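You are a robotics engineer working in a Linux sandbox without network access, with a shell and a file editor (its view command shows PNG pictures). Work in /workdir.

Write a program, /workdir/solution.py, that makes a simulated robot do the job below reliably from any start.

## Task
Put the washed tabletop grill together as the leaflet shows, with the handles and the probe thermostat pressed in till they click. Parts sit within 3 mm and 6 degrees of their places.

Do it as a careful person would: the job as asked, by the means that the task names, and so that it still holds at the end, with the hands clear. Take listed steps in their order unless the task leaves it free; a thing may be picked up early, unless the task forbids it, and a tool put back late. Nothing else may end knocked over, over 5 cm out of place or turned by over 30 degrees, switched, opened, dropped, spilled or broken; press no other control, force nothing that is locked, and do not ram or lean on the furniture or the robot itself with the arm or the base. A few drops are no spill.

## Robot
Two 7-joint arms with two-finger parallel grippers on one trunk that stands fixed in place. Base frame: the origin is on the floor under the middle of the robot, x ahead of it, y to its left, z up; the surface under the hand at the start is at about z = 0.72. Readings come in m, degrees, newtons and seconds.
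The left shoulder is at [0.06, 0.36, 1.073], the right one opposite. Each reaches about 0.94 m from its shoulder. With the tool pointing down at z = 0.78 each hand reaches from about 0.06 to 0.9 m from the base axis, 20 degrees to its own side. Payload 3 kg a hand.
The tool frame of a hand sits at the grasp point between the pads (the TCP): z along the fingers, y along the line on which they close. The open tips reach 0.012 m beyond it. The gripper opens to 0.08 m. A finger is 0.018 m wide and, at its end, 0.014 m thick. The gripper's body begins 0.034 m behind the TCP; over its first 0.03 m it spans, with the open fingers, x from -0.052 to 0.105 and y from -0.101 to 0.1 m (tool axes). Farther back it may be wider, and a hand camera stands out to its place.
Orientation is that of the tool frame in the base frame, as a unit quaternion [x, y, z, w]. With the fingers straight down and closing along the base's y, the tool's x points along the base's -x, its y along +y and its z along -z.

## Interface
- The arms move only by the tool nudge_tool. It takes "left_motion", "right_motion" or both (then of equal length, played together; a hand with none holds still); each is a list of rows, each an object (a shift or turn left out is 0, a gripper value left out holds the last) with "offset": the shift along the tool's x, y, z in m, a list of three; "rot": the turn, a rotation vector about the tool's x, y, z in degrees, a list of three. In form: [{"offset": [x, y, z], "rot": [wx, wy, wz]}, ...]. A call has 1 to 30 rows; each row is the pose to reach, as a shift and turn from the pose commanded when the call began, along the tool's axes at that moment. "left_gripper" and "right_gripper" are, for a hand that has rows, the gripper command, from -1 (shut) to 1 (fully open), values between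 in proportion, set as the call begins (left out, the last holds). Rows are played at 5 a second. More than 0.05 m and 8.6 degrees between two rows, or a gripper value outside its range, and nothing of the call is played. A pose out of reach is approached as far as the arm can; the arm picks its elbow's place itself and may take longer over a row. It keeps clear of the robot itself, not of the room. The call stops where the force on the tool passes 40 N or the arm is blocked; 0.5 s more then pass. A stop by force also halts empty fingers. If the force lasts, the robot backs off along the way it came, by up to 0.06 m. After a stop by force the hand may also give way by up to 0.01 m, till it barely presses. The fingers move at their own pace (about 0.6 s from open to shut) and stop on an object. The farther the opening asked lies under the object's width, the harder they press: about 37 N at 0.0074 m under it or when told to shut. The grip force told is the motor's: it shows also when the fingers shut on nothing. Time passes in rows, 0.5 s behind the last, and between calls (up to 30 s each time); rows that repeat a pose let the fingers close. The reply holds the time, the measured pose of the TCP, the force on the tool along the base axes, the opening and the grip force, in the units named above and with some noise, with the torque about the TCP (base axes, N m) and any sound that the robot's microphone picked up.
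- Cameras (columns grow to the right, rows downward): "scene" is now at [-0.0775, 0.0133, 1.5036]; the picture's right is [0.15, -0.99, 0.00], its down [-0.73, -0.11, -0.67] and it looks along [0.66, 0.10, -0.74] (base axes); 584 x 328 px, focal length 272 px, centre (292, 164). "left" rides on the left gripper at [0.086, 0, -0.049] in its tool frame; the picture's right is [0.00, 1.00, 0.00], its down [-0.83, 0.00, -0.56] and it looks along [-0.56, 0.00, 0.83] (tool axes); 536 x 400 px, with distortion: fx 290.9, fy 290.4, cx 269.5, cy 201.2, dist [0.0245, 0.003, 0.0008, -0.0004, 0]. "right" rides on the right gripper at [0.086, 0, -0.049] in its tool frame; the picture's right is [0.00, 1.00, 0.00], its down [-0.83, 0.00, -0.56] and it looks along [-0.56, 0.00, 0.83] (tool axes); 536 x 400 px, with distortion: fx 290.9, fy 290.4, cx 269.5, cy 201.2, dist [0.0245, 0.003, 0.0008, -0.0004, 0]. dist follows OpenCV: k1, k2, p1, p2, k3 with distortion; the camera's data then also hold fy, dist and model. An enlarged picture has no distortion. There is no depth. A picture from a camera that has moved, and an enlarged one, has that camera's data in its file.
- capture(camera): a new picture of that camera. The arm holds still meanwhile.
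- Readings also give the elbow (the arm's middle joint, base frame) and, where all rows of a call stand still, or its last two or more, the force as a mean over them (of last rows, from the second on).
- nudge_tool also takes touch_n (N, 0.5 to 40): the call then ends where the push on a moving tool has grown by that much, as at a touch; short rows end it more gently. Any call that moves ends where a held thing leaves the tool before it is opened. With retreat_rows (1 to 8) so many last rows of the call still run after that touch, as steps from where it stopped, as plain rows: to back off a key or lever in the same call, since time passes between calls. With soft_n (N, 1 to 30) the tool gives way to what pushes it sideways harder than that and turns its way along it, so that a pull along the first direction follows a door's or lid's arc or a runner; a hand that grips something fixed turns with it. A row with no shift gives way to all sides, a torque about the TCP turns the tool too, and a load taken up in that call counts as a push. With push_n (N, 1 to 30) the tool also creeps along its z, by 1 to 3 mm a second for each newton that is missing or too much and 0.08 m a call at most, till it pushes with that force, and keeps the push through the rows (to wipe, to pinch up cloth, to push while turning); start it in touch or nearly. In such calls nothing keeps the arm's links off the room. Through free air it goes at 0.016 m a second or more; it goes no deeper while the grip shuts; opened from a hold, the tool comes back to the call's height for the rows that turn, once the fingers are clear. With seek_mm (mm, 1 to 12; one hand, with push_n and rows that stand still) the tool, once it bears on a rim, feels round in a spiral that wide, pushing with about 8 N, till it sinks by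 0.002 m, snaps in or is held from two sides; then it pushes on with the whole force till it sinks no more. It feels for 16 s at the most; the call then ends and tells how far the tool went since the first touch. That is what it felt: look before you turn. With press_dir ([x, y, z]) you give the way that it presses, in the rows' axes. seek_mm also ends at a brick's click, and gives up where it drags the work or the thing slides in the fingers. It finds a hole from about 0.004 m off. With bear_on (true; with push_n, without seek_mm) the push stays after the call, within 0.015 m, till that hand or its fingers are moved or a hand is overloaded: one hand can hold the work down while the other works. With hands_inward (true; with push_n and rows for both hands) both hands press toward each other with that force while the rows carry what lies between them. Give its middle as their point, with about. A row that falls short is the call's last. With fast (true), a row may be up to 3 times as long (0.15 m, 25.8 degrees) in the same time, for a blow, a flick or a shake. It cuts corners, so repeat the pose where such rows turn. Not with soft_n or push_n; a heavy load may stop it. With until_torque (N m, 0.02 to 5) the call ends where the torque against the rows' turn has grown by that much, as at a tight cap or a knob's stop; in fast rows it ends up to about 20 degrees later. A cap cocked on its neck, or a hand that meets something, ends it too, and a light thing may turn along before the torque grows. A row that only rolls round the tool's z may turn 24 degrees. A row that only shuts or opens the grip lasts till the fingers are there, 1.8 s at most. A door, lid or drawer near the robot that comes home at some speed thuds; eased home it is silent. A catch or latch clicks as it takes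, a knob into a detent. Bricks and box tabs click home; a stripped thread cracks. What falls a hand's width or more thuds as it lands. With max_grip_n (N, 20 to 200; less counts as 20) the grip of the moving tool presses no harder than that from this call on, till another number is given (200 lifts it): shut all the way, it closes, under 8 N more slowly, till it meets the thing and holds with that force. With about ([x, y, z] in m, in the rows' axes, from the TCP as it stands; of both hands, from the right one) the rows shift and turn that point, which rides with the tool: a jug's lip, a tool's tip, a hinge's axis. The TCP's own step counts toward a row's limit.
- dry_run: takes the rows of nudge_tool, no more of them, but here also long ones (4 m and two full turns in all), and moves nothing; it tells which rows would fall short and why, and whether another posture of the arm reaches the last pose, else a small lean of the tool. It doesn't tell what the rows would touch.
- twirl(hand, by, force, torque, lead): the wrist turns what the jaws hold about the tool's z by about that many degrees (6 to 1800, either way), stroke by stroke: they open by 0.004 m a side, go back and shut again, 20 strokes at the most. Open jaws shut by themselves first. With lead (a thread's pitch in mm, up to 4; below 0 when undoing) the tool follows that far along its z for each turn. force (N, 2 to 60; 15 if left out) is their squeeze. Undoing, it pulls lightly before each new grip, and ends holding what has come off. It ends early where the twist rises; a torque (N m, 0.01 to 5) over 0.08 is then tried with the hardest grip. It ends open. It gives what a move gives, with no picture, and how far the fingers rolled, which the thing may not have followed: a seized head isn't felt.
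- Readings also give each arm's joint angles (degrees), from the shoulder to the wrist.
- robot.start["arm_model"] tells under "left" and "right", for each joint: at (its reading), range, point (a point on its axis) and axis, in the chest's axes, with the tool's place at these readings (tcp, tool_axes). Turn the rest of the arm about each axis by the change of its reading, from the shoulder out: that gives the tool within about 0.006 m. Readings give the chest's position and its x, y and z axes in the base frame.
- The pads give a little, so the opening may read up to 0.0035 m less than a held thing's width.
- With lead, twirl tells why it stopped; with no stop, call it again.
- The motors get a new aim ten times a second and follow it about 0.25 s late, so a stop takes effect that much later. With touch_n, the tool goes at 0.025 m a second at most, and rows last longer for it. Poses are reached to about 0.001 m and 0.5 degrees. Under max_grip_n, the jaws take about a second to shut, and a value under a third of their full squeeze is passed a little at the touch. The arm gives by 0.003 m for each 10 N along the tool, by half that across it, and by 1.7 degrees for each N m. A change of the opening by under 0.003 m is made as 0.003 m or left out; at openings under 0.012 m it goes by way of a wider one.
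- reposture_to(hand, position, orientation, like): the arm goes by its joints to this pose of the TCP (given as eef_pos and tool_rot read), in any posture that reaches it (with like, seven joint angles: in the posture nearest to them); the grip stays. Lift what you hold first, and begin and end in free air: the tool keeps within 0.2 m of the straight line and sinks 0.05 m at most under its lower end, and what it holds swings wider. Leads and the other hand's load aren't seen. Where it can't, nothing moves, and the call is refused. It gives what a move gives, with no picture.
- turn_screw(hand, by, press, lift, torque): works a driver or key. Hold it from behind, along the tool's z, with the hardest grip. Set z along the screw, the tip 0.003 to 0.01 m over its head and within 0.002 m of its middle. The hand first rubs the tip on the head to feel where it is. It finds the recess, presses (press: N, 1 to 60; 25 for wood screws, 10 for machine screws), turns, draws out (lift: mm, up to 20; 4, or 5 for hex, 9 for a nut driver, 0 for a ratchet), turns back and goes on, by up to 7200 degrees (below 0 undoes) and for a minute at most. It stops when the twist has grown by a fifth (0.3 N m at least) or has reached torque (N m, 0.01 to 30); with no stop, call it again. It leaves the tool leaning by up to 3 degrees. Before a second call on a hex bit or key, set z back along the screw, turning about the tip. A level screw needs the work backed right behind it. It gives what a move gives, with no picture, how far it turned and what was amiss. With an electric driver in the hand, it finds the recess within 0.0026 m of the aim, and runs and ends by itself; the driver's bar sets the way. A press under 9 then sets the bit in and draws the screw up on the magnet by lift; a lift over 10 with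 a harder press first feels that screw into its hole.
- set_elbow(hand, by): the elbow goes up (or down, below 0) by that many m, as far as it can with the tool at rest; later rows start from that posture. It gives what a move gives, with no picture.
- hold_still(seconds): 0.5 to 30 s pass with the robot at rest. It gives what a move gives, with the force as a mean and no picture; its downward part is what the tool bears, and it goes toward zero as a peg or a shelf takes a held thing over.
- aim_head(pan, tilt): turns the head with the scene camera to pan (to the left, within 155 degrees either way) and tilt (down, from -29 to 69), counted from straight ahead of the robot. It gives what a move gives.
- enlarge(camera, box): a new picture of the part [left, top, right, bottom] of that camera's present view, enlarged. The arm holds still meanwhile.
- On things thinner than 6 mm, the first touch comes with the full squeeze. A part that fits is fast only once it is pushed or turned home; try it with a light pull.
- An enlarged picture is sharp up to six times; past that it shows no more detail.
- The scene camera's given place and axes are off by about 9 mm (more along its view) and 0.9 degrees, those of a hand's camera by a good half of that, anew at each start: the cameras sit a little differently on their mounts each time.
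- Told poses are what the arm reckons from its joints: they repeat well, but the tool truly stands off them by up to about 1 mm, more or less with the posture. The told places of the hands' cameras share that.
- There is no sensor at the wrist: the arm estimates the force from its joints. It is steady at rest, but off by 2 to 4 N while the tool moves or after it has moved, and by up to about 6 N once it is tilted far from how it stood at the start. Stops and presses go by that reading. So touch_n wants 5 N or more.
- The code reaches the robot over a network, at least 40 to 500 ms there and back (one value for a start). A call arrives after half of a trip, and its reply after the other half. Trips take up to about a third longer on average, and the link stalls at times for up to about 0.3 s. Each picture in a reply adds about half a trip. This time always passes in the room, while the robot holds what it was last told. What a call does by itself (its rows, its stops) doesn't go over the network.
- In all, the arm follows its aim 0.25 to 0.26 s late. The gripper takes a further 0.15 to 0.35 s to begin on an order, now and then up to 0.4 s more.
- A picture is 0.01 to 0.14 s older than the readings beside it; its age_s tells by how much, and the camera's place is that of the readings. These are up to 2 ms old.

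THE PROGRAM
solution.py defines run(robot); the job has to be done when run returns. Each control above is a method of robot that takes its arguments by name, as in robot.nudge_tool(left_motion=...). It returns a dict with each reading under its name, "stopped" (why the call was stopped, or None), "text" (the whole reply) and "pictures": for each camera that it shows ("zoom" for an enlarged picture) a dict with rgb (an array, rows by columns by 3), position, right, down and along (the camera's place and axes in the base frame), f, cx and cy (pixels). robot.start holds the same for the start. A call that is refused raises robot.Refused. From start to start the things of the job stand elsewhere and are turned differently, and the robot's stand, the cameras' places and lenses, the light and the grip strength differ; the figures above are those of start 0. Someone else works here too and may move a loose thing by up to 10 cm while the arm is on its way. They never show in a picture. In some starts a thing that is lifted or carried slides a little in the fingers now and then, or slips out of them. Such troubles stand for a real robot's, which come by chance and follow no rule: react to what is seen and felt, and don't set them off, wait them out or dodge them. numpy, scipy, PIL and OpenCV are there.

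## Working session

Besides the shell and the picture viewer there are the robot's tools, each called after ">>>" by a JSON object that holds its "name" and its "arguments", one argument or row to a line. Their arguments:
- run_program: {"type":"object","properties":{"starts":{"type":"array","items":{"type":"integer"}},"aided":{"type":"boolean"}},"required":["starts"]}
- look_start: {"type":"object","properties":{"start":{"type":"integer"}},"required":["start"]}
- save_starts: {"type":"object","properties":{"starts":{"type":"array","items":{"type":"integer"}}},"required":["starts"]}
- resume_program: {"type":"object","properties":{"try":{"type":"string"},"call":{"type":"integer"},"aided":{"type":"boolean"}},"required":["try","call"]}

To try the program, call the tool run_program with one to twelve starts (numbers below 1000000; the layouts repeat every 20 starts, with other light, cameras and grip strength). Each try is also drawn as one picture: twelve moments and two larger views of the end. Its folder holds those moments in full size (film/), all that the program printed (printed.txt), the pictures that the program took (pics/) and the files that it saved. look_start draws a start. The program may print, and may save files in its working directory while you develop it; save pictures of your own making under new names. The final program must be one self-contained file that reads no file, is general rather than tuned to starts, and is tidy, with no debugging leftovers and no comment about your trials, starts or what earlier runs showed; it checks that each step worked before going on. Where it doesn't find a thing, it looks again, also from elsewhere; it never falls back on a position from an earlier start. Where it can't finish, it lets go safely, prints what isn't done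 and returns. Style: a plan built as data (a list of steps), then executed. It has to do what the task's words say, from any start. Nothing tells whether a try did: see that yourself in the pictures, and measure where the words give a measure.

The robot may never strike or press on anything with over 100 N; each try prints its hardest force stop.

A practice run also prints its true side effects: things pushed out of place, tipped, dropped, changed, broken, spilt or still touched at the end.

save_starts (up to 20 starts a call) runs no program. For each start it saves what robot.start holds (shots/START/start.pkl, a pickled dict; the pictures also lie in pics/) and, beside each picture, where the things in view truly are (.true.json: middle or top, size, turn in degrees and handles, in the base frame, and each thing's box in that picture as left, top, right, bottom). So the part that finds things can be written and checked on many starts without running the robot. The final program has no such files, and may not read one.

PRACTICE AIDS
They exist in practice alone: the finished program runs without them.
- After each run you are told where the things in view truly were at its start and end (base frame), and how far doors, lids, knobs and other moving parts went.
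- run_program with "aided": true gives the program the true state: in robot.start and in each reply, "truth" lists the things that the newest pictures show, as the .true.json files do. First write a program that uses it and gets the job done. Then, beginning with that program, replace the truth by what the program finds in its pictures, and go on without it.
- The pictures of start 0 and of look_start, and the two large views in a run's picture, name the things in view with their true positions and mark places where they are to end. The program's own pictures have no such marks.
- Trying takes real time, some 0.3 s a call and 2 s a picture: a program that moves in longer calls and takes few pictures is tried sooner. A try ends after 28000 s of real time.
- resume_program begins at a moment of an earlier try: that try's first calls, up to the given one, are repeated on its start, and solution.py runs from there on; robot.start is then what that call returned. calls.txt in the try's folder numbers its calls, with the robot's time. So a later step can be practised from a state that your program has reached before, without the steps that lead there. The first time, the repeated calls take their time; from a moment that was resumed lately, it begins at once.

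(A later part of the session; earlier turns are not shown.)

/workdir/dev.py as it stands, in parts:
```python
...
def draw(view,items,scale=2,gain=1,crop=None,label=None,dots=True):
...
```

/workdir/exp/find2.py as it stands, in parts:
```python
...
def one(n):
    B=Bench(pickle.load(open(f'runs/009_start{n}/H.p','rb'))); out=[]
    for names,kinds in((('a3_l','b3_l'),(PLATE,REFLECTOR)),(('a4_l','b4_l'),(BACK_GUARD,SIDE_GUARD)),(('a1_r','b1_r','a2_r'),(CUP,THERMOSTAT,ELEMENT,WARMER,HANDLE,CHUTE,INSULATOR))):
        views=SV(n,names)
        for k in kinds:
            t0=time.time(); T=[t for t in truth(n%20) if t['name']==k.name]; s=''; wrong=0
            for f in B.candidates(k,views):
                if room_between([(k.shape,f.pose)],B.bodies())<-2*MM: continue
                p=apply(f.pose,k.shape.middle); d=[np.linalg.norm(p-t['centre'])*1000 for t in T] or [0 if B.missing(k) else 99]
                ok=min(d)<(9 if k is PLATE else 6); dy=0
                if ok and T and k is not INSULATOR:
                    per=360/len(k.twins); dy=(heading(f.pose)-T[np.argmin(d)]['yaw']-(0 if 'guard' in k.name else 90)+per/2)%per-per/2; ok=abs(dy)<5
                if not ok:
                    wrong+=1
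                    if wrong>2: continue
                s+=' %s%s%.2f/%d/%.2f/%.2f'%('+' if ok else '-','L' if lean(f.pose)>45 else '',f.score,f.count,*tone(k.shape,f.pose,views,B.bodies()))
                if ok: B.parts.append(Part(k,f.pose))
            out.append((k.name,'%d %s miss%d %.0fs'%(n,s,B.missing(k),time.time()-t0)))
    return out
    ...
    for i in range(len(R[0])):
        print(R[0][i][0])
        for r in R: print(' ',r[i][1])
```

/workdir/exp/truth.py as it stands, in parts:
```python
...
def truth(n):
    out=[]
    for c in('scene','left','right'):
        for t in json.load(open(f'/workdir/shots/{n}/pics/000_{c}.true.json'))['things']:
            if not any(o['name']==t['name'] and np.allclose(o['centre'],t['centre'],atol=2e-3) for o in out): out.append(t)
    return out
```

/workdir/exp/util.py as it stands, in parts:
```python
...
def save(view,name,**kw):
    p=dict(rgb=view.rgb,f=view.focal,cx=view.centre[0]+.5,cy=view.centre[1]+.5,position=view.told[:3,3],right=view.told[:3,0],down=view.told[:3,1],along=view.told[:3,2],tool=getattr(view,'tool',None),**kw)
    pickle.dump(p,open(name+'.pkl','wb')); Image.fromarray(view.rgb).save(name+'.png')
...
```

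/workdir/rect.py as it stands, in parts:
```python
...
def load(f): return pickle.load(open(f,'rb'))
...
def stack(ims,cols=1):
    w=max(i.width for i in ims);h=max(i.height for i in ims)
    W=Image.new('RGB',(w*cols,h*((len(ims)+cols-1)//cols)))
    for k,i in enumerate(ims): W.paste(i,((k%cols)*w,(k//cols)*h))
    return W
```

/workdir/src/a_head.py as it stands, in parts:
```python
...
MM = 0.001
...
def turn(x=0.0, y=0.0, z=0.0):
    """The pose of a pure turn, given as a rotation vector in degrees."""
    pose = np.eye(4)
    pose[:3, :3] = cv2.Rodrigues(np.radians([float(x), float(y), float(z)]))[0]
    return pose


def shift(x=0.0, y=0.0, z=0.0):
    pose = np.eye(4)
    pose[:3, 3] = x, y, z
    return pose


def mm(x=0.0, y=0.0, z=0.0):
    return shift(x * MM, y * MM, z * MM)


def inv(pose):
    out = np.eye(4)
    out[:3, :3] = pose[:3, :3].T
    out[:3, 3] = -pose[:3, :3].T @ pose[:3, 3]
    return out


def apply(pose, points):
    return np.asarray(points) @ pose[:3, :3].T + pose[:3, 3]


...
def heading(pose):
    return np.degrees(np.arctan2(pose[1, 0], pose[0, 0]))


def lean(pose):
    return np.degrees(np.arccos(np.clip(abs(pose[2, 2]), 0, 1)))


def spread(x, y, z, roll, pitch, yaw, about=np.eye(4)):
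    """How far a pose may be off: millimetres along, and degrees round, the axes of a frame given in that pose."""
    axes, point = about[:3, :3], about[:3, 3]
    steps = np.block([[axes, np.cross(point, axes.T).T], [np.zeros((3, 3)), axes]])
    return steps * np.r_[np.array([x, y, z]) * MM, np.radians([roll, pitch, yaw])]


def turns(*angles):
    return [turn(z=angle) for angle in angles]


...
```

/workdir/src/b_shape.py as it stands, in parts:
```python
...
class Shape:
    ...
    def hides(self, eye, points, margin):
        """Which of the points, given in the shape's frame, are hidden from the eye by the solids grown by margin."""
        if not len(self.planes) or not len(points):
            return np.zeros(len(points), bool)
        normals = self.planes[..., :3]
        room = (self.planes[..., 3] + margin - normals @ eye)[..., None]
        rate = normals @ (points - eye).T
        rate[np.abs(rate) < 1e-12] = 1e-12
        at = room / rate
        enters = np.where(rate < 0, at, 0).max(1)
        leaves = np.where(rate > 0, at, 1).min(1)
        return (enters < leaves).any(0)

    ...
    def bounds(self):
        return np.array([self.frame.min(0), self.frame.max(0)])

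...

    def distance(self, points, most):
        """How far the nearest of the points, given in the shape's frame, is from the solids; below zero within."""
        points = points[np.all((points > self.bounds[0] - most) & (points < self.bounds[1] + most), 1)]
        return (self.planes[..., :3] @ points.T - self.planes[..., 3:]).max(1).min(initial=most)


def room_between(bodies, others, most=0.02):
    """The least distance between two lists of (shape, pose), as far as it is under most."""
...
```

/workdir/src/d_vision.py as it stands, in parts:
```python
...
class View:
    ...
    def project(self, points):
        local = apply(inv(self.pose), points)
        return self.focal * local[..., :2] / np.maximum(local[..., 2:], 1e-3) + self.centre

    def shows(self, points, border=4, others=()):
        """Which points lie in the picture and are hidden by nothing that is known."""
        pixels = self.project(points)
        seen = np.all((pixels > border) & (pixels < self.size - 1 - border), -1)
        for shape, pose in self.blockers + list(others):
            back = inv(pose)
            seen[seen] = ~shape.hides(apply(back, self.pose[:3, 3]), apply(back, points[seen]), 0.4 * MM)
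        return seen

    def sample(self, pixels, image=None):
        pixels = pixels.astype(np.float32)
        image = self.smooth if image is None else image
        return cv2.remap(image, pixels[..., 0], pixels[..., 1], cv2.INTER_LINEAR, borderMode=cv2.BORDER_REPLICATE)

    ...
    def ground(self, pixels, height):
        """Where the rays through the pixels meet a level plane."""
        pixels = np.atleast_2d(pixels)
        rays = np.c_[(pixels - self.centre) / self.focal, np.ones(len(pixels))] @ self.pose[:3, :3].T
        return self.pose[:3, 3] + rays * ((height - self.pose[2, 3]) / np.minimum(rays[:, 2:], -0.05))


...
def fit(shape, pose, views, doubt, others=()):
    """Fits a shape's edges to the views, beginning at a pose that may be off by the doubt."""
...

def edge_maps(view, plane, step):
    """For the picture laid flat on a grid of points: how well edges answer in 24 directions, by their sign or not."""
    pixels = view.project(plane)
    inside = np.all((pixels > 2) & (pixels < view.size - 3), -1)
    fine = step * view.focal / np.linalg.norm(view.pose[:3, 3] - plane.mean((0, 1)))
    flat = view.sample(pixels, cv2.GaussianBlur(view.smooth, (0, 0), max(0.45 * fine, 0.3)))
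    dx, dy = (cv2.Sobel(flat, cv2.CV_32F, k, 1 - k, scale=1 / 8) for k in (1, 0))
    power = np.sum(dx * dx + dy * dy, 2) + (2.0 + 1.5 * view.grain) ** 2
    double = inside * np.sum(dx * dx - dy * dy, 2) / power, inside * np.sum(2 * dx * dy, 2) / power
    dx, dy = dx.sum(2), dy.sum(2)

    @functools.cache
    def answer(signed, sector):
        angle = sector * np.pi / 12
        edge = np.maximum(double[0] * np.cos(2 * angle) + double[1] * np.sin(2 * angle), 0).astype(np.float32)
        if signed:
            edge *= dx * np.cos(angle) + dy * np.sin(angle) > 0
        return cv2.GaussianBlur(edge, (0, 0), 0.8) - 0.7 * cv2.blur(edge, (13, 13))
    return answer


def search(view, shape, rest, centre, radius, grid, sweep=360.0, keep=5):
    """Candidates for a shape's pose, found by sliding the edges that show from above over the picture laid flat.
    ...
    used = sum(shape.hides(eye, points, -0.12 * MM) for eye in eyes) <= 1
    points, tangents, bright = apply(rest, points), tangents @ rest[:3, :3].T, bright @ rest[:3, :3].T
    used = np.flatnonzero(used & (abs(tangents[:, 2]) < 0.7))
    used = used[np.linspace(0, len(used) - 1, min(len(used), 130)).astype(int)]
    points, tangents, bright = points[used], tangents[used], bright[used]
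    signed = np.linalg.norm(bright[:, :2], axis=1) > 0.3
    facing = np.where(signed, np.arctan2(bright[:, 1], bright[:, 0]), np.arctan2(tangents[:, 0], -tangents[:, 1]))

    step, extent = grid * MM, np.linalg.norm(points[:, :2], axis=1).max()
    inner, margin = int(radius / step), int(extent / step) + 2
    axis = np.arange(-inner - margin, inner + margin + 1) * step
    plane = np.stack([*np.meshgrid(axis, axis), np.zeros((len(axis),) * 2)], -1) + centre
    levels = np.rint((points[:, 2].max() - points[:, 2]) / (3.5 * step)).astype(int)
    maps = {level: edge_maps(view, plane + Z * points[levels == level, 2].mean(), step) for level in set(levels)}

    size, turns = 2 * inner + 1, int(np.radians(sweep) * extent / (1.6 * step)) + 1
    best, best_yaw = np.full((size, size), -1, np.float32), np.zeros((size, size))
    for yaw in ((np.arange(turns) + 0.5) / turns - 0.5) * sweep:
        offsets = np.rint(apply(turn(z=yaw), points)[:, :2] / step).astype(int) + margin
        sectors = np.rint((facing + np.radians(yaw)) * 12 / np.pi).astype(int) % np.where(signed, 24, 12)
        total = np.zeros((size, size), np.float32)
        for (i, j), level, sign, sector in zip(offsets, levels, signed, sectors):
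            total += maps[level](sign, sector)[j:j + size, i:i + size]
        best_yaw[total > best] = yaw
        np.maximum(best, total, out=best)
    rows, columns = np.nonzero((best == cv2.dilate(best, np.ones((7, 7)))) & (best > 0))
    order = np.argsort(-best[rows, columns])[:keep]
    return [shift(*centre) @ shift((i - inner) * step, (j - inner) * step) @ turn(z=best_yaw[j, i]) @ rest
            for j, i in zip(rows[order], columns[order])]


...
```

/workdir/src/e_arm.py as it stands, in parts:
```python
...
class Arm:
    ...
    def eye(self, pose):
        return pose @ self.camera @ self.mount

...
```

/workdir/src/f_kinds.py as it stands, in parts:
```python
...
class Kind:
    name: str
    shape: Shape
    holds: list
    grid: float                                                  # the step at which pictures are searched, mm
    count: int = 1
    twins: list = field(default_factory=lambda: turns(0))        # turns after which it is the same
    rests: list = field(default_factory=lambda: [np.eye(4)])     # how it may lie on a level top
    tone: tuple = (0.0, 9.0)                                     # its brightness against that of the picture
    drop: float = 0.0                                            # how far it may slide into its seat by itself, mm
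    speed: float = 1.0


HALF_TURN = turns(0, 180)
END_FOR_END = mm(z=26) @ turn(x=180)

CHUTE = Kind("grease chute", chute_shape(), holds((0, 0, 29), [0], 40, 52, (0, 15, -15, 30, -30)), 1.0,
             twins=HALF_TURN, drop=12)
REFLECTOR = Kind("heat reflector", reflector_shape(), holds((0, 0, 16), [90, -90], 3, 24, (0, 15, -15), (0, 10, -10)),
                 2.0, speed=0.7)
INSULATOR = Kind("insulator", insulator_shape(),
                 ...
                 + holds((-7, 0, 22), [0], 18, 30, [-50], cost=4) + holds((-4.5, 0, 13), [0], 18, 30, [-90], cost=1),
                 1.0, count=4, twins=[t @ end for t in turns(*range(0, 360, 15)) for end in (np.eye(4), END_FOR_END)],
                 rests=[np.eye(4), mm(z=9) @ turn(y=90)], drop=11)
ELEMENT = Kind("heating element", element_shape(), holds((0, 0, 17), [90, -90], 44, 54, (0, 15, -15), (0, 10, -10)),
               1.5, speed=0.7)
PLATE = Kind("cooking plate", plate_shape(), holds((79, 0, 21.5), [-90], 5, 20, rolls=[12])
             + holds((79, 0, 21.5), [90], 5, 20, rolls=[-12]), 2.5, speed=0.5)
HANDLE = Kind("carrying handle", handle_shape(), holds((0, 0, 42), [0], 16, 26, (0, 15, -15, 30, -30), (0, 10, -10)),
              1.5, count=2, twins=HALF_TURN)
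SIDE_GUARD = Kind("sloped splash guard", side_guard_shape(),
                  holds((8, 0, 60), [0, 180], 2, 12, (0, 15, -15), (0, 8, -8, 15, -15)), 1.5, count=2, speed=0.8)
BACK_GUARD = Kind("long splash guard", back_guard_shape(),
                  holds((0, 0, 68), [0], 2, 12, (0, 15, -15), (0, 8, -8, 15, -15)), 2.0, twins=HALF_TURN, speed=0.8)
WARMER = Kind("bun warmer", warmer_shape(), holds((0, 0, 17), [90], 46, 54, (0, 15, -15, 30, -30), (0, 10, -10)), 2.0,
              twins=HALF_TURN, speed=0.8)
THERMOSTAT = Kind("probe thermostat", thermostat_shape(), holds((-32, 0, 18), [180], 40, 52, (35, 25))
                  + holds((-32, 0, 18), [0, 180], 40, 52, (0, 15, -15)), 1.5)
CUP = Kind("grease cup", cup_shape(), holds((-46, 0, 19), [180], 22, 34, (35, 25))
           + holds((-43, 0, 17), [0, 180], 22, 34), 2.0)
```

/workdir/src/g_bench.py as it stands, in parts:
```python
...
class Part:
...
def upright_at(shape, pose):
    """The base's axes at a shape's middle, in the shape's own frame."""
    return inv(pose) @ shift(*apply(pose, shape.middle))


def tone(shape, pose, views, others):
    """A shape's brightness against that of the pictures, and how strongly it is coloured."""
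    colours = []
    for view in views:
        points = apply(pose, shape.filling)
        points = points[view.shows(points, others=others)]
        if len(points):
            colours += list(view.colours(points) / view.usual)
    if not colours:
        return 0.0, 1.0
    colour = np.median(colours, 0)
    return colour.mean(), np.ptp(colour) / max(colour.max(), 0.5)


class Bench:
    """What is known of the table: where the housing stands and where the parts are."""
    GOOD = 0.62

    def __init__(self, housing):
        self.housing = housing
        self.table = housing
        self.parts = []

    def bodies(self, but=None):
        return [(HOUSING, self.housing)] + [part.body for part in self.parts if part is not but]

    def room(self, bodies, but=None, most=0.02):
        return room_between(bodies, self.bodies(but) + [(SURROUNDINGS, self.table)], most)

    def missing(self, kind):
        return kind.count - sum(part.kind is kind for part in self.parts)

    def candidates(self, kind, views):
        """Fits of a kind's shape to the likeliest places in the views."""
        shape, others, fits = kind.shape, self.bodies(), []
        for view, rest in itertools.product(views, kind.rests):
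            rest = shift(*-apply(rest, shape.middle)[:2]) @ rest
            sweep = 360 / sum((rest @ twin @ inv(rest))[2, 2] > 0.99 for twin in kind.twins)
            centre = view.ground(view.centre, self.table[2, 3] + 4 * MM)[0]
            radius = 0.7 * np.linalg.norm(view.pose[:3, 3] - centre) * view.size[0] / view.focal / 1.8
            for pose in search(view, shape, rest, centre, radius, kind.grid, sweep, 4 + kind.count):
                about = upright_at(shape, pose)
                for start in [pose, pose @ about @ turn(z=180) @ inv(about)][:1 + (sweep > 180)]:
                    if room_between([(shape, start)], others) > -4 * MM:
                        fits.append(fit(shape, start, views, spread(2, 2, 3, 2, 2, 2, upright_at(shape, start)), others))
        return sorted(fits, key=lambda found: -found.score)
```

View /workdir/tmp/m.png

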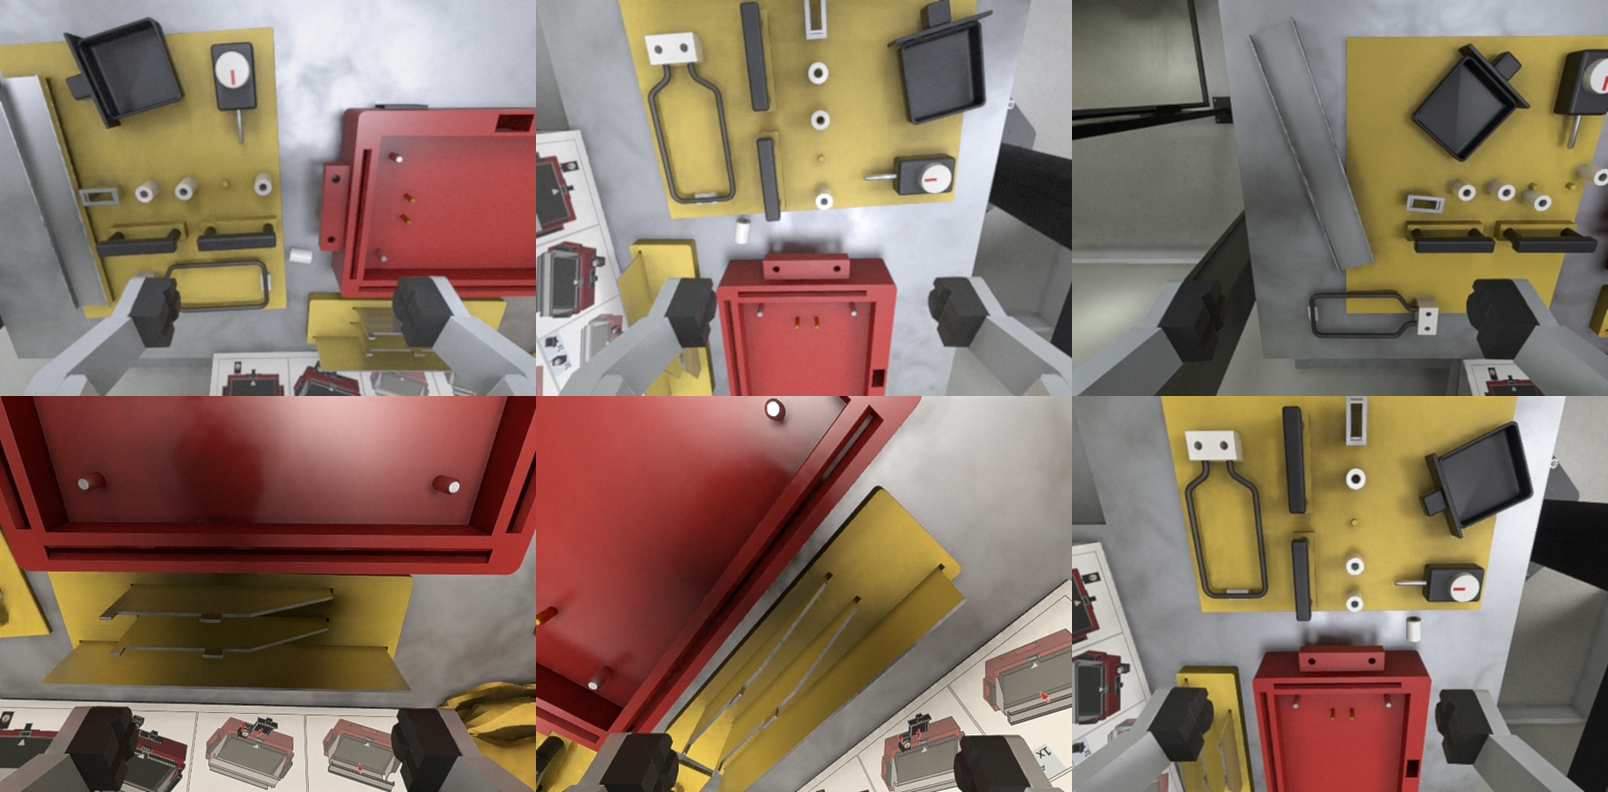

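```bash
cd /workdir; python3 - <<'E'
s=open('src/g_bench.py').read()
a=s.index("def tone("); b=s.index("class Bench")
s=s[:a]+'''def has_tone(kind, pose, views, others):
    """Whether a place in the views is about as bright, and as grey, as the kind."""
    colours = []
    for view in views:
        points = apply(pose, kind.shape.filling)
        points = points[view.shows(points, others=others)]
        if len(points):
            colours += list(view.colours(points) / view.usual)
    if not colours:
        return False
    colour, (darkest, brightest, most_coloured) = np.median(colours, 0), kind.tone
    return darkest < colour.mean() < brightest and np.ptp(colour) / max(colour.max(), 0.5) < most_coloured


'''+s[b:]
a=s.index("    def candidates(")
s=s[:a]+'''    def plausible(self, kind, pose, views):
        middle = apply(pose, kind.shape.middle)
        taken = [part.middle for part in self.parts + self.refuted if part.kind is kind]
        return (all(np.linalg.norm(middle - other) > 12 * MM for other in taken)
                and has_tone(kind, pose, views, self.bodies()) and self.room([(kind.shape, pose)]) > -4 * MM)

    def candidates(self, kind, views):
        """Fits of a kind's shape to the likeliest places in the views, the best first."""
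        shape, fits = kind.shape, []
        for view, rest in itertools.product(views, kind.rests):
            rest = shift(*-apply(rest, shape.middle)[:2]) @ rest
            sweep = 360 / sum((rest @ twin @ inv(rest))[2, 2] > 0.99 for twin in kind.twins)
            centre = view.ground(view.centre, self.table[2, 3] + 4 * MM)[0]
            radius = 0.4 * np.linalg.norm(view.pose[:3, 3] - centre) * view.size[0] / view.focal
            poses = (pose for pose in search(view, shape, rest, centre, radius, kind.grid, sweep, 150)
                     if self.plausible(kind, pose, views))
            for pose in itertools.islice(poses, 3 + 2 * kind.count):
                about = upright_at(shape, pose)
                for start in [pose, pose @ about @ turn(z=180) @ inv(about)][:1 + (sweep > 180)]:
                    doubt = spread(2, 2, 3, 2.5, 2.5, 2, upright_at(shape, start))
                    fits.append(fit(shape, start, views, doubt, self.bodies()))
        return sorted(fits, key=lambda found: -found.score)

    def recognise(self, kind, views):
        """Adds the parts of a kind that are still missing and show in the views."""
        for found in self.candidates(kind, views) if self.missing(kind) else []:
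            if self.missing(kind) and found.score > kind.least and self.plausible(kind, found.pose, views):
                self.parts.append(Part(kind, found.pose))
'''
s=s.replace("    GOOD = 0.62\n","").replace("        self.parts = []\n","        self.parts = []\n        self.refuted = []\n")
open('src/g_bench.py','w').write(s)
s=open('src/f_kinds.py').read()
s=s.replace("    tone: tuple = (0.0, 9.0)                                     # its brightness against that of the picture\n","    least: float = 0.62                                          # the share of its edges that must show\n")
s=s.replace("    count: int = 1\n","    tone: tuple                                                  # least and most brightness, most colour\n    count: int = 1\n")
s=s.replace("HALF_TURN = ","DARK, GREY, WHITE, MIRROR = (0.15, 0.7, 0.55), (0.35, 1.7, 0.52), (0.72, 3.0, 0.5), (0.15, 1.1, 1.0)\nHALF_TURN = ")
s=s.replace("30, -30)), 1.0,\n","30, -30)), 1.0, GREY,\n").replace("2.0, speed=0.7)","2.0, GREY, speed=0.7)").replace("1.0, count=4","1.0, WHITE, count=4").replace("1.5, speed=0.7","1.5, DARK, speed=0.7").replace("2.5, speed=0.5","2.5, DARK, speed=0.5").replace("1.5, count=2, twins","1.5, DARK, count=2, twins").replace("1.5, count=2, speed","1.5, MIRROR, count=2, speed").replace("2.0, twins=HALF_TURN, speed=0.8","2.0, MIRROR, twins=HALF_TURN, speed=0.8").replace("(0, 10, -10)), 2.0,\n              twins","(0, 10, -10)), 2.0, GREY,\n              twins").replace("(0, 15, -15)), 1.5)","(0, 15, -15)), 1.5, GREY)").replace("22, 34), 2.0)","22, 34), 2.0, DARK)")
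open('src/f_kinds.py','w').write(s)
s=open('exp/find2.py').read()
s=s.replace("if room_between([(k.shape,f.pose)],B.bodies())<-2*MM: continue","if not B.plausible(k,f.pose,views) or not B.missing(k) and wrong: continue")
s=s.replace("ok=min(d)<(9 if k is PLATE else 6); dy=0","ok=min(d)<(9 if k is PLATE else 6); dy=0\n                if ok and not B.missing(k): continue")
s=s.replace("""' %s%s%.2f/%d/%.2f/%.2f'%('+' if ok else '-','L' if lean(f.pose)>45 else '',f.score,f.count,*tone(k.shape,f.pose,views,B.bodies()))""","""'%s%s%d'%('+' if ok else '-','L' if lean(f.pose)>45 else '',f.score*100)""")
s=s.replace("""'%d %s miss%d %.0fs'%(n,s,B.missing(k),time.time()-t0)""","""s+'!'*B.missing(k)""")
s=s.replace("""        print(R[0][i][0])
        for r in R: print(' ',r[i][1])""","""        print(R[0][i][0],' | '.join(r[i][1] for r in R))""")
open('exp/find2.py','w').write(s)
E
time OMP_NUM_THREADS=1 ./py exp/find2.py "range(20,30)"
```

```text
cooking plate +84-31 | +84-36 | +93-38 | +88-49 | +89-35 | +85-46 | +83-41 | +90-50 | +94-49 | +95-35
heat reflector +79-44 | +81-43 | +79-43 | +75-37 | +78-43 | +79-38 | +75-40 | +79-40 | +81-67 | +76-44
long splash guard +82-54 | +87-53 | +88-59 | +81-50 | +79-51 | +73-51 | +80-51 | +82-54 | +84-61 | +90-62
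sloped splash guard +87+85-39 | +88+88-61 | +92+89-40 | +86+86-44 | +91+89-39 | +88+87-60 | +88-42-38! | +89+88-60 | -50-49!! | +91+90-39
grease cup +89-28 | +76-27 | +83-48 | +79-21 | +78-39 | +75-26 | +63-38 | +88-37 | +83-41 | +87-43
probe thermostat +88-66 | +91-65 | +87-62 | +89-67 | +89-66 | +84-58 | +87-66 | +91-69 | +85-62 | +91-70
heating element +82-47 | +88-49 | +81-49 | +82-46 | +86-49 | +75-50 | +85-57 | +87-50 | +74-53 | +85-53
bun warmer ! | +79-64 | +73-54 | +66-52 | +70-67 | -38-35! | +63-37 | +77-64 | +79-65 | +80-66
carrying handle +87+85-68 | +89+89-59 | +85+84-71 | +89+87-71 | +90+88-71 | +84+82-72 | +90+89-70 | +90+89-72 | +88+87-59 | +91+90-70
grease chute +80-50 | +89-50 | +81-65 | +82-75 | +87-62 | +81-51 | +83-52 | +80-53 | +83-65 | +87-52
insulator +88+87+87+86-L55 | +92+92+91+87-53 | +84+83+82+L71-L59 | +90+88+84+81-L62 | +89+88+86+L69-L57 | +84+84+82+77-48 | +92+89+87+L76-L60 | +88+88+85+84-L55 | +87+84+82+L72-L58 | +92+90+89+86-L84
real	3m12.501s
user	5m13.102s
sys	0m5.946s
```

```bash
cd /workdir; cat > exp/t.py <<'E'
from exp.find2 import *
ims=[]
for n,k,names in((26,SIDE_GUARD,('a4_l','b4_l')),(28,SIDE_GUARD,('a4_l','b4_l')),(20,WARMER,('a1_r','b1_r','a2_r')),(25,WARMER,('a1_r','b1_r','a2_r')),(26,CUP,('a1_r','b1_r','a2_r'))):
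    views=SV(n,names); H=pickle.load(open(f'runs/009_start{n}/H.p','rb')); B=Bench(H)
    for t in truth(n%20):
        if t['name']!=k.name: continue
        p=shift(*t['centre'])@turn(z=t['yaw']+(0 if 'guard' in k.name else 90))@shift(*-k.shape.middle)
        f=fit(k.shape,p,views,spread(2,2,2,3,3,2,upright_at(k.shape,p)),B.bodies())
        print(n,k.name,len(views),'%.2f'%f.score,f.count,(apply(f.pose,k.shape.middle)-H[:3,3])*1000,'%.1f'%lean(f.pose),has_tone(k,f.pose,views,B.bodies()),B.room([(k.shape,f.pose)]))
    if k is not CUP: ims.append(draw(views[0 if k is SIDE_GUARD else -1],[(k.shape,f.pose)],scale=1))
stack(ims,2).save('tmp/m.png')
E
./py exp/t.py
```

```text
26 sloped splash guard 2 0.86 444 [174.86  14.29  39.36] 4.2 True 0.004199046073150487
26 sloped splash guard 2 0.89 443 [149.91  14.79  39.18] 4.1 True 0.0038253981964201694
28 sloped splash guard 2 0.89 444 [164.36  37.01  40.32] 4.3 True 0.004979553282359524
28 sloped splash guard 2 0.86 433 [139.61  34.51  40.47] 4.3 True 0.005092995755695156
20 bun warmer 3 0.73 839 [  68.19 -507.32   11.11] 2.2 True -0.0027778201638991706
25 bun warmer 3 0.72 843 [ -43.67 -503.05   14.21] 0.2 True 0.0040740313344871165
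26 grease cup 3 0.64 622 [-131.71 -338.45   17.22] 4.0 True 0.0015187372834743404
```

View /workdir/tmp/m.png

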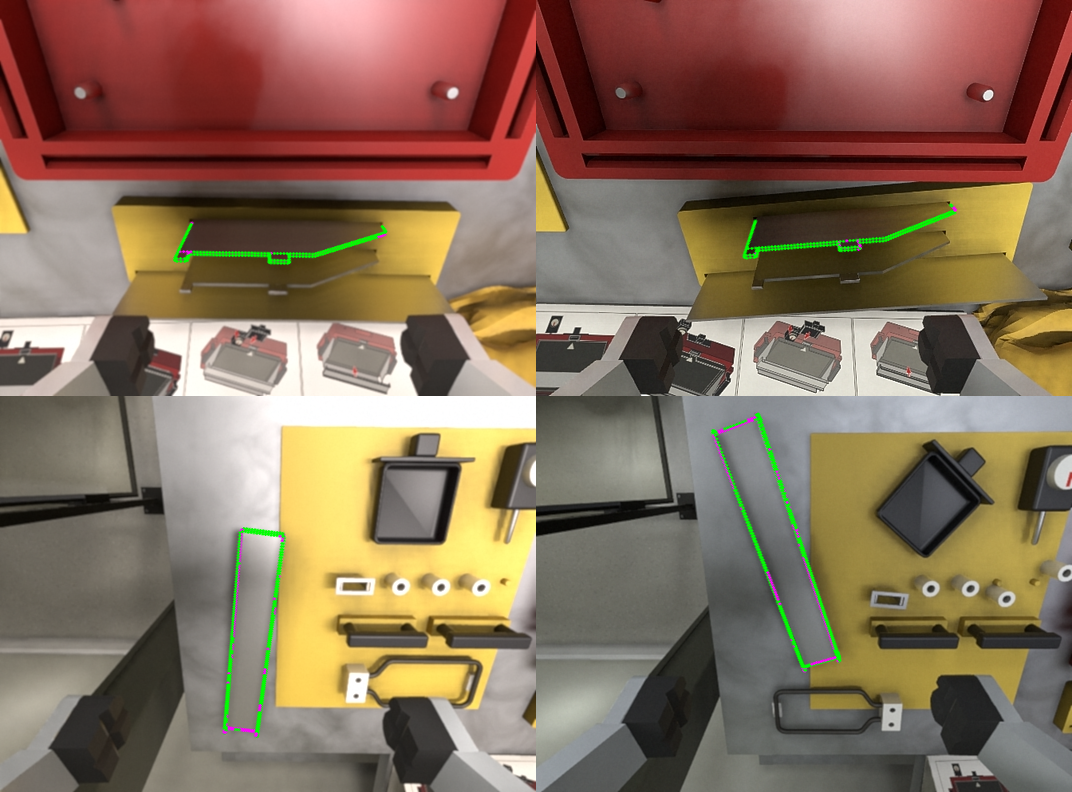

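```bash
cd /workdir; cat > exp/t.py <<'E'
from exp.find2 import *
for n in (25,20,26,23):
    k=WARMER; views=SV(n,('a2_r',)); v=views[0]; t=[t for t in truth(n%20) if t['name']==k.name][0]
    for grid in(2,1.5,1.0):
        t0=time.time(); ps=search(v,k.shape,np.eye(4),v.ground(v.centre,.724)[0],.25,grid,180,150)
        e=[(i,(inv(p)[:3,:3]@(np.array(t['centre'])-p[:3,3])*1000)[:2].round(),round((heading(p)-t['yaw'])%180-90)) for i,p in enumerate(ps)]
        print(n,grid,[x for x in e if abs(x[1][0])<5 and abs(x[2])<4][:4],'%.1fs'%(time.time()-t0))
E
OMP_NUM_THREADS=1 ./py exp/t.py
```

```text
25 2 [(34, array([ -3., -30.]), 2), (36, array([ -4., -38.]), 2), (42, array([ -3., -19.]), 2), (46, array([ -3., -49.]), 2)] 0.3s
25 1.5 [(40, array([ -3., -40.]), 3), (45, array([ -2., -17.]), 3), (46, array([ -3., -28.]), 3), (59, array([ -3., -48.]), 3)] 0.7s
25 1.0 [(6, array([2., 0.]), 0), (34, array([ 2., -9.]), 0), (39, array([  2., -29.]), 0), (40, array([  2., -19.]), 1)] 2.2s
20 2 [] 0.3s
20 1.5 [] 0.6s
20 1.0 [(6, array([ 1., -3.]), 0), (57, array([  1., -20.]), 0), (90, array([ 1., 33.]), 0), (93, array([  1., -33.]), 0)] 2.1s
26 2 [] 0.3s
26 1.5 [] 0.7s
26 1.0 [(97, array([-1., -2.]), 3), (129, array([ -2., -18.]), 3)] 2.1s
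23 2 [] 0.3s
23 1.5 [] 0.7s
23 1.0 [(32, array([-0., -2.]), 0), (81, array([  0., 140.]), 0), (94, array([ 1., 92.]), 0), (97, array([ -1., -21.]), -1)] 2.1s
```

```bash
cd /workdir; python3 - <<'E'
s=open('src/d_vision.py').read()
s=s.replace('''        total = np.zeros((size, size), np.float32)
        for (i, j), level, sign, sector in zip(offsets, levels, signed, sectors):
            total += maps[level](sign, sector)[j:j + size, i:i + size]
''','''        sums = np.zeros((4, size, size), np.float32)
        for (i, j), side, level, sign, sector in zip(offsets, sides, levels, signed, sectors):
            sums[side] += maps[level](sign, sector)[j:j + size, i:i + size]
        total = np.sqrt(np.maximum(sums, 0)).sum(0)
''')
s=s.replace('''
    step, extent = grid''','''    sides = np.where(abs(tangents[:, 0]) > abs(tangents[:, 1]), points[:, 1] > 0, 2 + (points[:, 0] > 0))

    step, extent = grid''')
s=s.replace("(2.0 + 1.5 * view.grain) ** 2","(1.0 + 1.2 * view.grain) ** 2")
open('src/d_vision.py','w').write(s)
E
OMP_NUM_THREADS=1 ./py exp/t.py
```

```text
25 2 [(32, array([ -3., -30.]), 2)] 0.3s
25 1.5 [(59, array([  -4., -100.]), -1)] 0.7s
25 1.0 [(24, array([ -3., -47.]), 3), (25, array([ -3., -37.]), 3), (26, array([  2., -28.]), 0), (38, array([  2., -80.]), 0)] 2.4s
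20 2 [] 0.3s
20 1.5 [] 0.7s
20 1.0 [(93, array([  1., -33.]), 0), (99, array([  1., -44.]), 0)] 2.3s
26 2 [] 0.3s
26 1.5 [] 0.7s
26 1.0 [] 2.3s
23 2 [] 0.3s
23 1.5 [] 0.7s
23 1.0 [(48, array([  0., 140.]), 0), (56, array([ 4., 69.]), 2)] 2.3s
```

```bash
cd /workdir; python3 - <<'E'
s=open('src/d_vision.py').read()
a=s.index("def edge_maps"); b=s.index("    @functools.cache\n    def answer")
s=s[:a]+'''def edge_maps(view, centre, half, step):
    """For the picture laid flat on a level grid: how well edges answer in 24 directions, by their sign or not."""
    axis = (np.arange(4 * half + 2) - 2 * half - 0.5) * step / 2
    pixels = view.project(np.stack([*np.meshgrid(axis, axis), np.zeros((len(axis),) * 2)], -1) + centre)
    inside = np.all((pixels > 2) & (pixels < view.size - 3), -1)
    pitch = step / 2 * view.focal / np.linalg.norm(view.pose[:3, 3] - centre)
    flat = view.sample(pixels, cv2.GaussianBlur(view.smooth, (0, 0), max(0.4 * pitch, 0.3)))
    dx, dy = (cv2.Sobel(flat, cv2.CV_32F, k, 1 - k, scale=1 / 8 / pitch) for k in (1, 0))
    dx, dy, power, *double = (cv2.resize(inside * image.sum(2), None, fx=0.5, fy=0.5, interpolation=cv2.INTER_AREA)
                              for image in (dx, dy, dx * dx + dy * dy, dx * dx - dy * dy, 2 * dx * dy))
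    double = double / (power + (1.5 + 1.5 * view.grain) ** 2)

'''+s[b:]
s=s.replace('''    axis = np.arange(-inner - margin, inner + margin + 1) * step
    plane = np.stack([*np.meshgrid(axis, axis), np.zeros((len(axis),) * 2)], -1) + centre
''','')
s=s.replace("    maps = {level: edge_maps(view, plane + Z * points[levels == level, 2].mean(), step) for level in set(levels)}","    maps = {level: edge_maps(view, centre + Z * points[levels == level, 2].mean(), inner + margin, step)\n            for level in set(levels)}")
open('src/d_vision.py','w').write(s)
E
OMP_NUM_THREADS=1 ./py exp/t.py; cat > exp/t2.py <<'E'
from exp.find2 import *
ims=[]
for n in (26,23):
    v=SV(n,('a2_r',))[0]; c=v.ground(v.centre,.744)[0]; a=edge_maps(v,c,130,.002)
    ims.append(Image.fromarray(np.clip(a(False,6)*400+50,0,255).astype('u1')).resize((400,400)).convert('RGB')); ims.append(Image.fromarray(v.rgb))
stack(ims,4).save('tmp/m.png')
E
./py exp/t2.py
```

```text
25 2 [(0, array([2., 0.]), 1), (5, array([ -2., -45.]), 2), (17, array([ -2., -79.]), 2), (23, array([   1., -122.]), 1)] 0.5s
25 1.5 [(0, array([ 1., -1.]), 0), (9, array([ -2., -49.]), 2), (10, array([ -2., -43.]), 2), (14, array([  2., -28.]), 0)] 0.9s
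25 1.0 [(0, array([ 2., -0.]), 0), (9, array([  2., -28.]), 0), (16, array([  1., -37.]), 1), (23, array([ -2., -49.]), 2)] 2.9s
20 2 [] 0.5s
20 1.5 [] 1.0s
20 1.0 [(84, array([  1., -33.]), 0), (101, array([   2., -122.]), 3), (112, array([ 2., 62.]), 0)] 3.0s
26 2 [(0, array([-2., -3.]), 2), (25, array([-4., 25.]), 2), (28, array([ -3., -21.]), 2), (31, array([ -4., -35.]), 2)] 0.5s
26 1.5 [(1, array([ 4., -3.]), -1), (3, array([-2., -3.]), 3), (48, array([ -1., -20.]), 1), (49, array([-4., 25.]), 2)] 0.9s
26 1.0 [(5, array([-3., -3.]), 2), (54, array([ -1., -19.]), 1), (78, array([-4., 25.]), 2), (87, array([-2., 16.]), 3)] 2.9s
23 2 [(0, array([ 2., -2.]), 0), (5, array([  4., -35.]), -1), (7, array([ 3., 67.]), 2), (8, array([ 3., 19.]), 0)] 0.5s
23 1.5 [(15, array([ 4., 66.]), 2), (17, array([  2., -33.]), -2), (77, array([  3., -51.]), -2), (104, array([  4., -58.]), -1)] 1.0s
23 1.0 [(1, array([ 4., -2.]), -1), (2, array([ 0., -3.]), 0), (17, array([  3., -20.]), -2), (22, array([  2., -33.]), -2)] 2.9s
```

View /workdir/tmp/m.png

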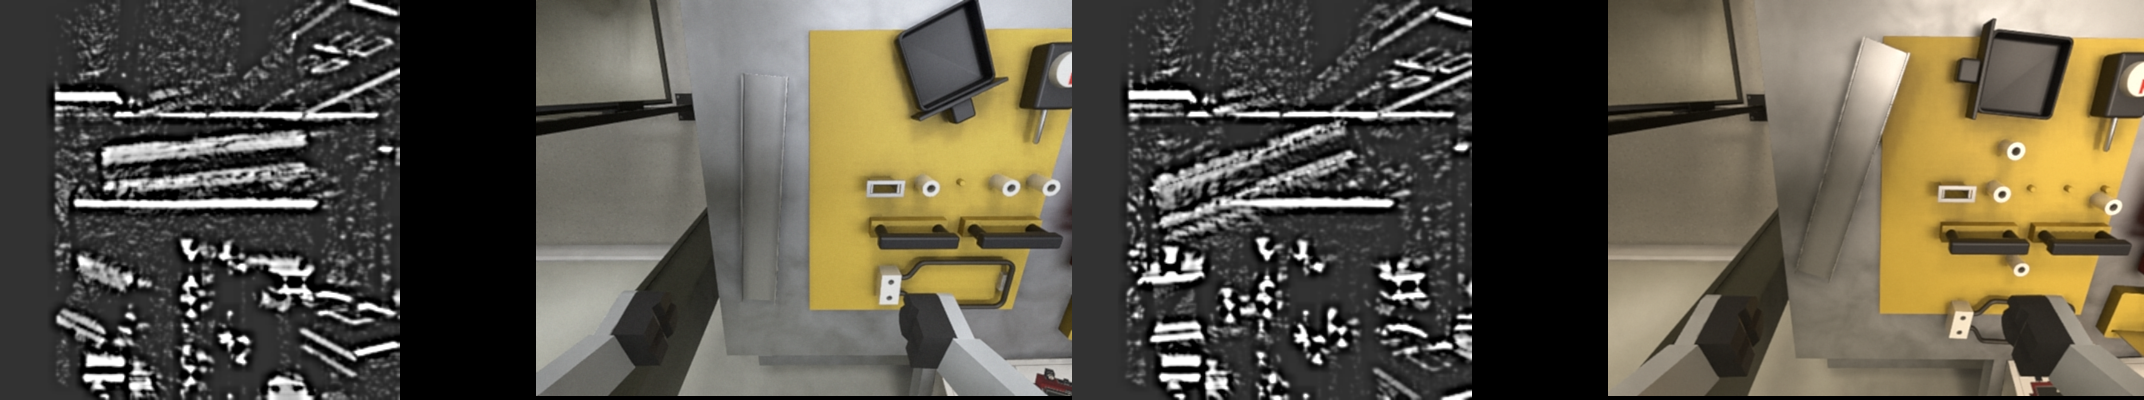

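```bash
cd /workdir; python3 - <<'E'
s=open('src/d_vision.py').read()
s=s.replace("    double = double / (power + (1.5 + 1.5 * view.grain) ** 2)","    double = double / (power + TUNE[0] * cv2.GaussianBlur(power, (0, 0), TUNE[1]) + (TUNE[2] * (1 + view.grain)) ** 2)")
s=s.replace("cv2.GaussianBlur(edge, (0, 0), 0.8) - 0.7 * cv2.blur(edge, (13, 13))","cv2.GaussianBlur(edge, (0, 0), TUNE[3]) - TUNE[4] * cv2.blur(edge, (13, 13))")
s=s.replace("def edge_maps","TUNE=[0,2,1.5,.8,.7]\ndef edge_maps")
open('src/d_vision.py','w').write(s)
E
cat > exp/rank.py <<'E'
from exp.find2 import *
import dev
def one(args):
    n,tune=args; dev.TUNE[:]=tune; out={}
    for k,names in((WARMER,('a2_r',)),(SIDE_GUARD,('a4_l','b4_l')),(BACK_GUARD,('a4_l',)),(CUP,('a1_r',)),(CHUTE,('a2_r',)),(INSULATOR,('a1_r','b1_r')),(HANDLE,('b1_r',))):
        for v in SV(n,names):
            rest=k.rests[-1]; rest=shift(*-apply(rest,k.shape.middle)[:2])@rest; sweep=360/sum((rest@t@inv(rest))[2,2]>.99 for t in k.twins)
            T=[t for t in truth(n%20) if t['name']==k.name and (k is not INSULATOR or t['centre'][2]<.73)]
            if not T: continue
            ps=search(v,k.shape,rest,v.ground(v.centre,.724)[0],.2,k.grid,sweep,100)
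            for t in T:
                r=[i for i,p in enumerate(ps) if np.linalg.norm((apply(p,k.shape.middle)-t['centre'])[:2])<.007 and (k is INSULATOR or abs((heading(p)-t['yaw']-(0 if 'guard' in k.name else 90)+90)%180-90)<4)]
                out.setdefault(k.name,[]).append(r[0] if r else 100)
    return out
if __name__=='__main__':
    from multiprocessing import Pool
    cv2.setNumThreads(1)
    for tune in eval(sys.argv[1]):
        R=Pool(2).map(one,[(n,tune) for n in range(20,30)]); A={}
        for r in R:
            for k,v in r.items(): A.setdefault(k,[]).extend(v)
        print(tune,' '.join('%s %.2f/%d'%(k[-6:],np.mean(np.log2(1+np.array(v))),sum(np.array(v)>30)) for k,v in A.items()))
E
time OMP_NUM_THREADS=1 ./py exp/rank.py "[[0,2,1.5,.8,.7],[1,2,1.5,.8,.7],[1,2,1.5,.8,.3],[3,2,1.5,.8,.3],[1,2,.7,1.1,.3],[1,2,1.5,1.1,.6],[0,2,1.5,1.1,.3],[1,2,3,1.1,.3]]"
```

```text
[0, 2, 1.5, 0.8, 0.7] warmer 0.00/0  guard 2.02/0  guard 1.16/1 se cup 0.00/0  chute 0.67/1 handle 0.50/0 ulator 2.07/0
[1, 2, 1.5, 0.8, 0.7] warmer 0.00/0  guard 1.63/0  guard 1.63/2 se cup 0.00/0  chute 0.67/1 handle 0.50/0 ulator 2.94/1
[1, 2, 1.5, 0.8, 0.3] warmer 0.00/0  guard 2.08/0  guard 2.86/3 se cup 0.00/0  chute 0.67/1 handle 0.50/0 ulator 2.42/0
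[3, 2, 1.5, 0.8, 0.3] warmer 0.00/0  guard 2.26/0  guard 2.91/3 se cup 0.00/0  chute 0.67/1 handle 0.50/0 ulator 2.26/1
[1, 2, 0.7, 1.1, 0.3] warmer 0.00/0  guard 2.28/0  guard 2.19/2 se cup 0.00/0  chute 0.67/1 handle 0.50/0 ulator 2.61/0
[1, 2, 1.5, 1.1, 0.6] warmer 0.00/0  guard 1.67/0  guard 1.63/2 se cup 0.00/0  chute 0.67/1 handle 0.50/0 ulator 2.85/0
[0, 2, 1.5, 1.1, 0.3] warmer 0.00/0  guard 3.58/4  guard 2.77/3 se cup 0.00/0  chute 0.67/1 handle 0.50/0 ulator 1.92/0
[1, 2, 3, 1.1, 0.3] warmer 0.00/0  guard 2.56/0  guard 2.35/2 se cup 0.00/0  chute 0.67/1 handle 0.50/0 ulator 2.31/0
real	3m12.010s
user	5m14.697s
sys	0m8.590s
```

```bash
cd /workdir; python3 - <<'E'
s=open('src/d_vision.py').read()
s=s.replace("    double = double / (power + TUNE[0] * cv2.GaussianBlur(power, (0, 0), TUNE[1]) + (TUNE[2] * (1 + view.grain)) ** 2)","    double = double / (power + (1.5 + 1.5 * view.grain) ** 2)")
s=s.replace("cv2.GaussianBlur(edge, (0, 0), TUNE[3]) - TUNE[4] * cv2.blur(edge, (13, 13))","cv2.GaussianBlur(edge, (0, 0), 0.8) - 0.7 * cv2.blur(edge, (13, 13))")
s=s.replace("TUNE=[0,2,1.5,.8,.7]\n","")
s=s.replace('''        for shape, pose in self.blockers + list(others):
            back = inv(pose)
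''','''        for shape, pose in self.blockers + list(others):
            back = inv(pose)
''')
open('src/d_vision.py','w').write(s)
s=open('src/b_shape.py').read()
s=s.replace('''        if not len(self.planes) or not len(points):
            return np.zeros(len(points), bool)
''','''        if not len(self.planes) or not len(points) or self.beside(np.vstack([eye, points])):
            return np.zeros(len(points), bool)
''')
s=s.replace('''    def distance(self''','''    def beside(self, points):
        """Whether all the points lie beyond one side of the shape's bounds."""
        return np.any(points.min(0) > self.bounds[1] + MM) or np.any(points.max(0) < self.bounds[0] - MM)

    def distance(self''')
open('src/b_shape.py','w').write(s)
s=open('src/f_kinds.py').read()
s=s.replace("HALF_TURN = turns(0, 180)\n","HALF_TURN = turns(0, 180)\nIN_RACK = [turn(x=3), turn(x=-3)]\n")
s=s.replace("MIRROR, count=2, speed","MIRROR, count=2, rests=IN_RACK, speed").replace("MIRROR, twins=HALF_TURN,","MIRROR, twins=HALF_TURN, rests=IN_RACK,")
open('src/f_kinds.py','w').write(s)
s=open('src/g_bench.py').read()
s=s.replace("self.room([(kind.shape, pose)]) > -4 * MM","self.room([(kind.shape, mm(z=3) @ pose)]) > -4 * MM").replace("kind.grid, sweep, 150)","kind.grid, sweep, 80)")
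open('src/g_bench.py','w').write(s)
E
time OMP_NUM_THREADS=1 ./py exp/find2.py "range(20,30)"
```

```text
cooking plate +84-36 | +84-36 | +93-35 | +88-36 | +89-35 | +86-28 | +83-32 | +90 | +94-49 | +95-39
heat reflector +79-46 | +81-43 | +79-45 | +74-33 | +78-42 | +79-38 | +74-40 | +79-39 | +81-46 | +76-44
long splash guard +82-54 | +86-55 | +88-61 | +81-54 | +85-56 | +73-49 | +79-54 | +81-54 | +85-65 | +90-67
sloped splash guard +87+86-39 | +89+89-60 | +92+89-45 | +86+85-48 | +91+90-41 | +88+87-61 | +88+86-39 | +89+89-47 | +88+87-57 | +91+91-47
grease cup +89-28 | +76-31 | +83-30 | +79-54 | +78-35 | +75-30 | +63-41 | +88 | +83-41 | +87-39
probe thermostat +89-66 | +91-44 | +87-62 | +89-58 | +89-65 | +84-58 | +87-59 | +91-68 | +86-45 | +90-59
heating element +82-37 | +88-46 | +81-35 | +82-47 | +86-40 | +75-38 | +85-33 | +87-41 | +74-52 | +85-52
bun warmer +73-54 | +79-63 | +72-54 | +66-51 | +70-61 | +74-40 | +73-39 | +78-53 | +79-63 | +80-64
carrying handle +87+85-67 | +89+89-59 | +84+84-71 | +88+87-70 | +90+88-72 | +84+82-72 | +90+89-70 | +90+89-72 | +88+87-70 | +91+90-80
grease chute +80-48 | +89-44 | +81-50 | +82-61 | +87-62 | +81-35 | +83-43 | +80-50 | +83-45 | +89-47
insulator +88+87+87+86-47 | +92+92+91+87-54 | +84+83+82-L61-L58+L51 | +90+88+84+81-L62 | +88+88+86+L73-L51 | +84+84+82+77-48 | +92+89+87+L76-L56 | +88+88+85+84-L55 | +87+84+82+L72-L59 | +92+90+89+86-L50
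real	4m7.515s
user	6m48.266s
sys	0m5.992s
```

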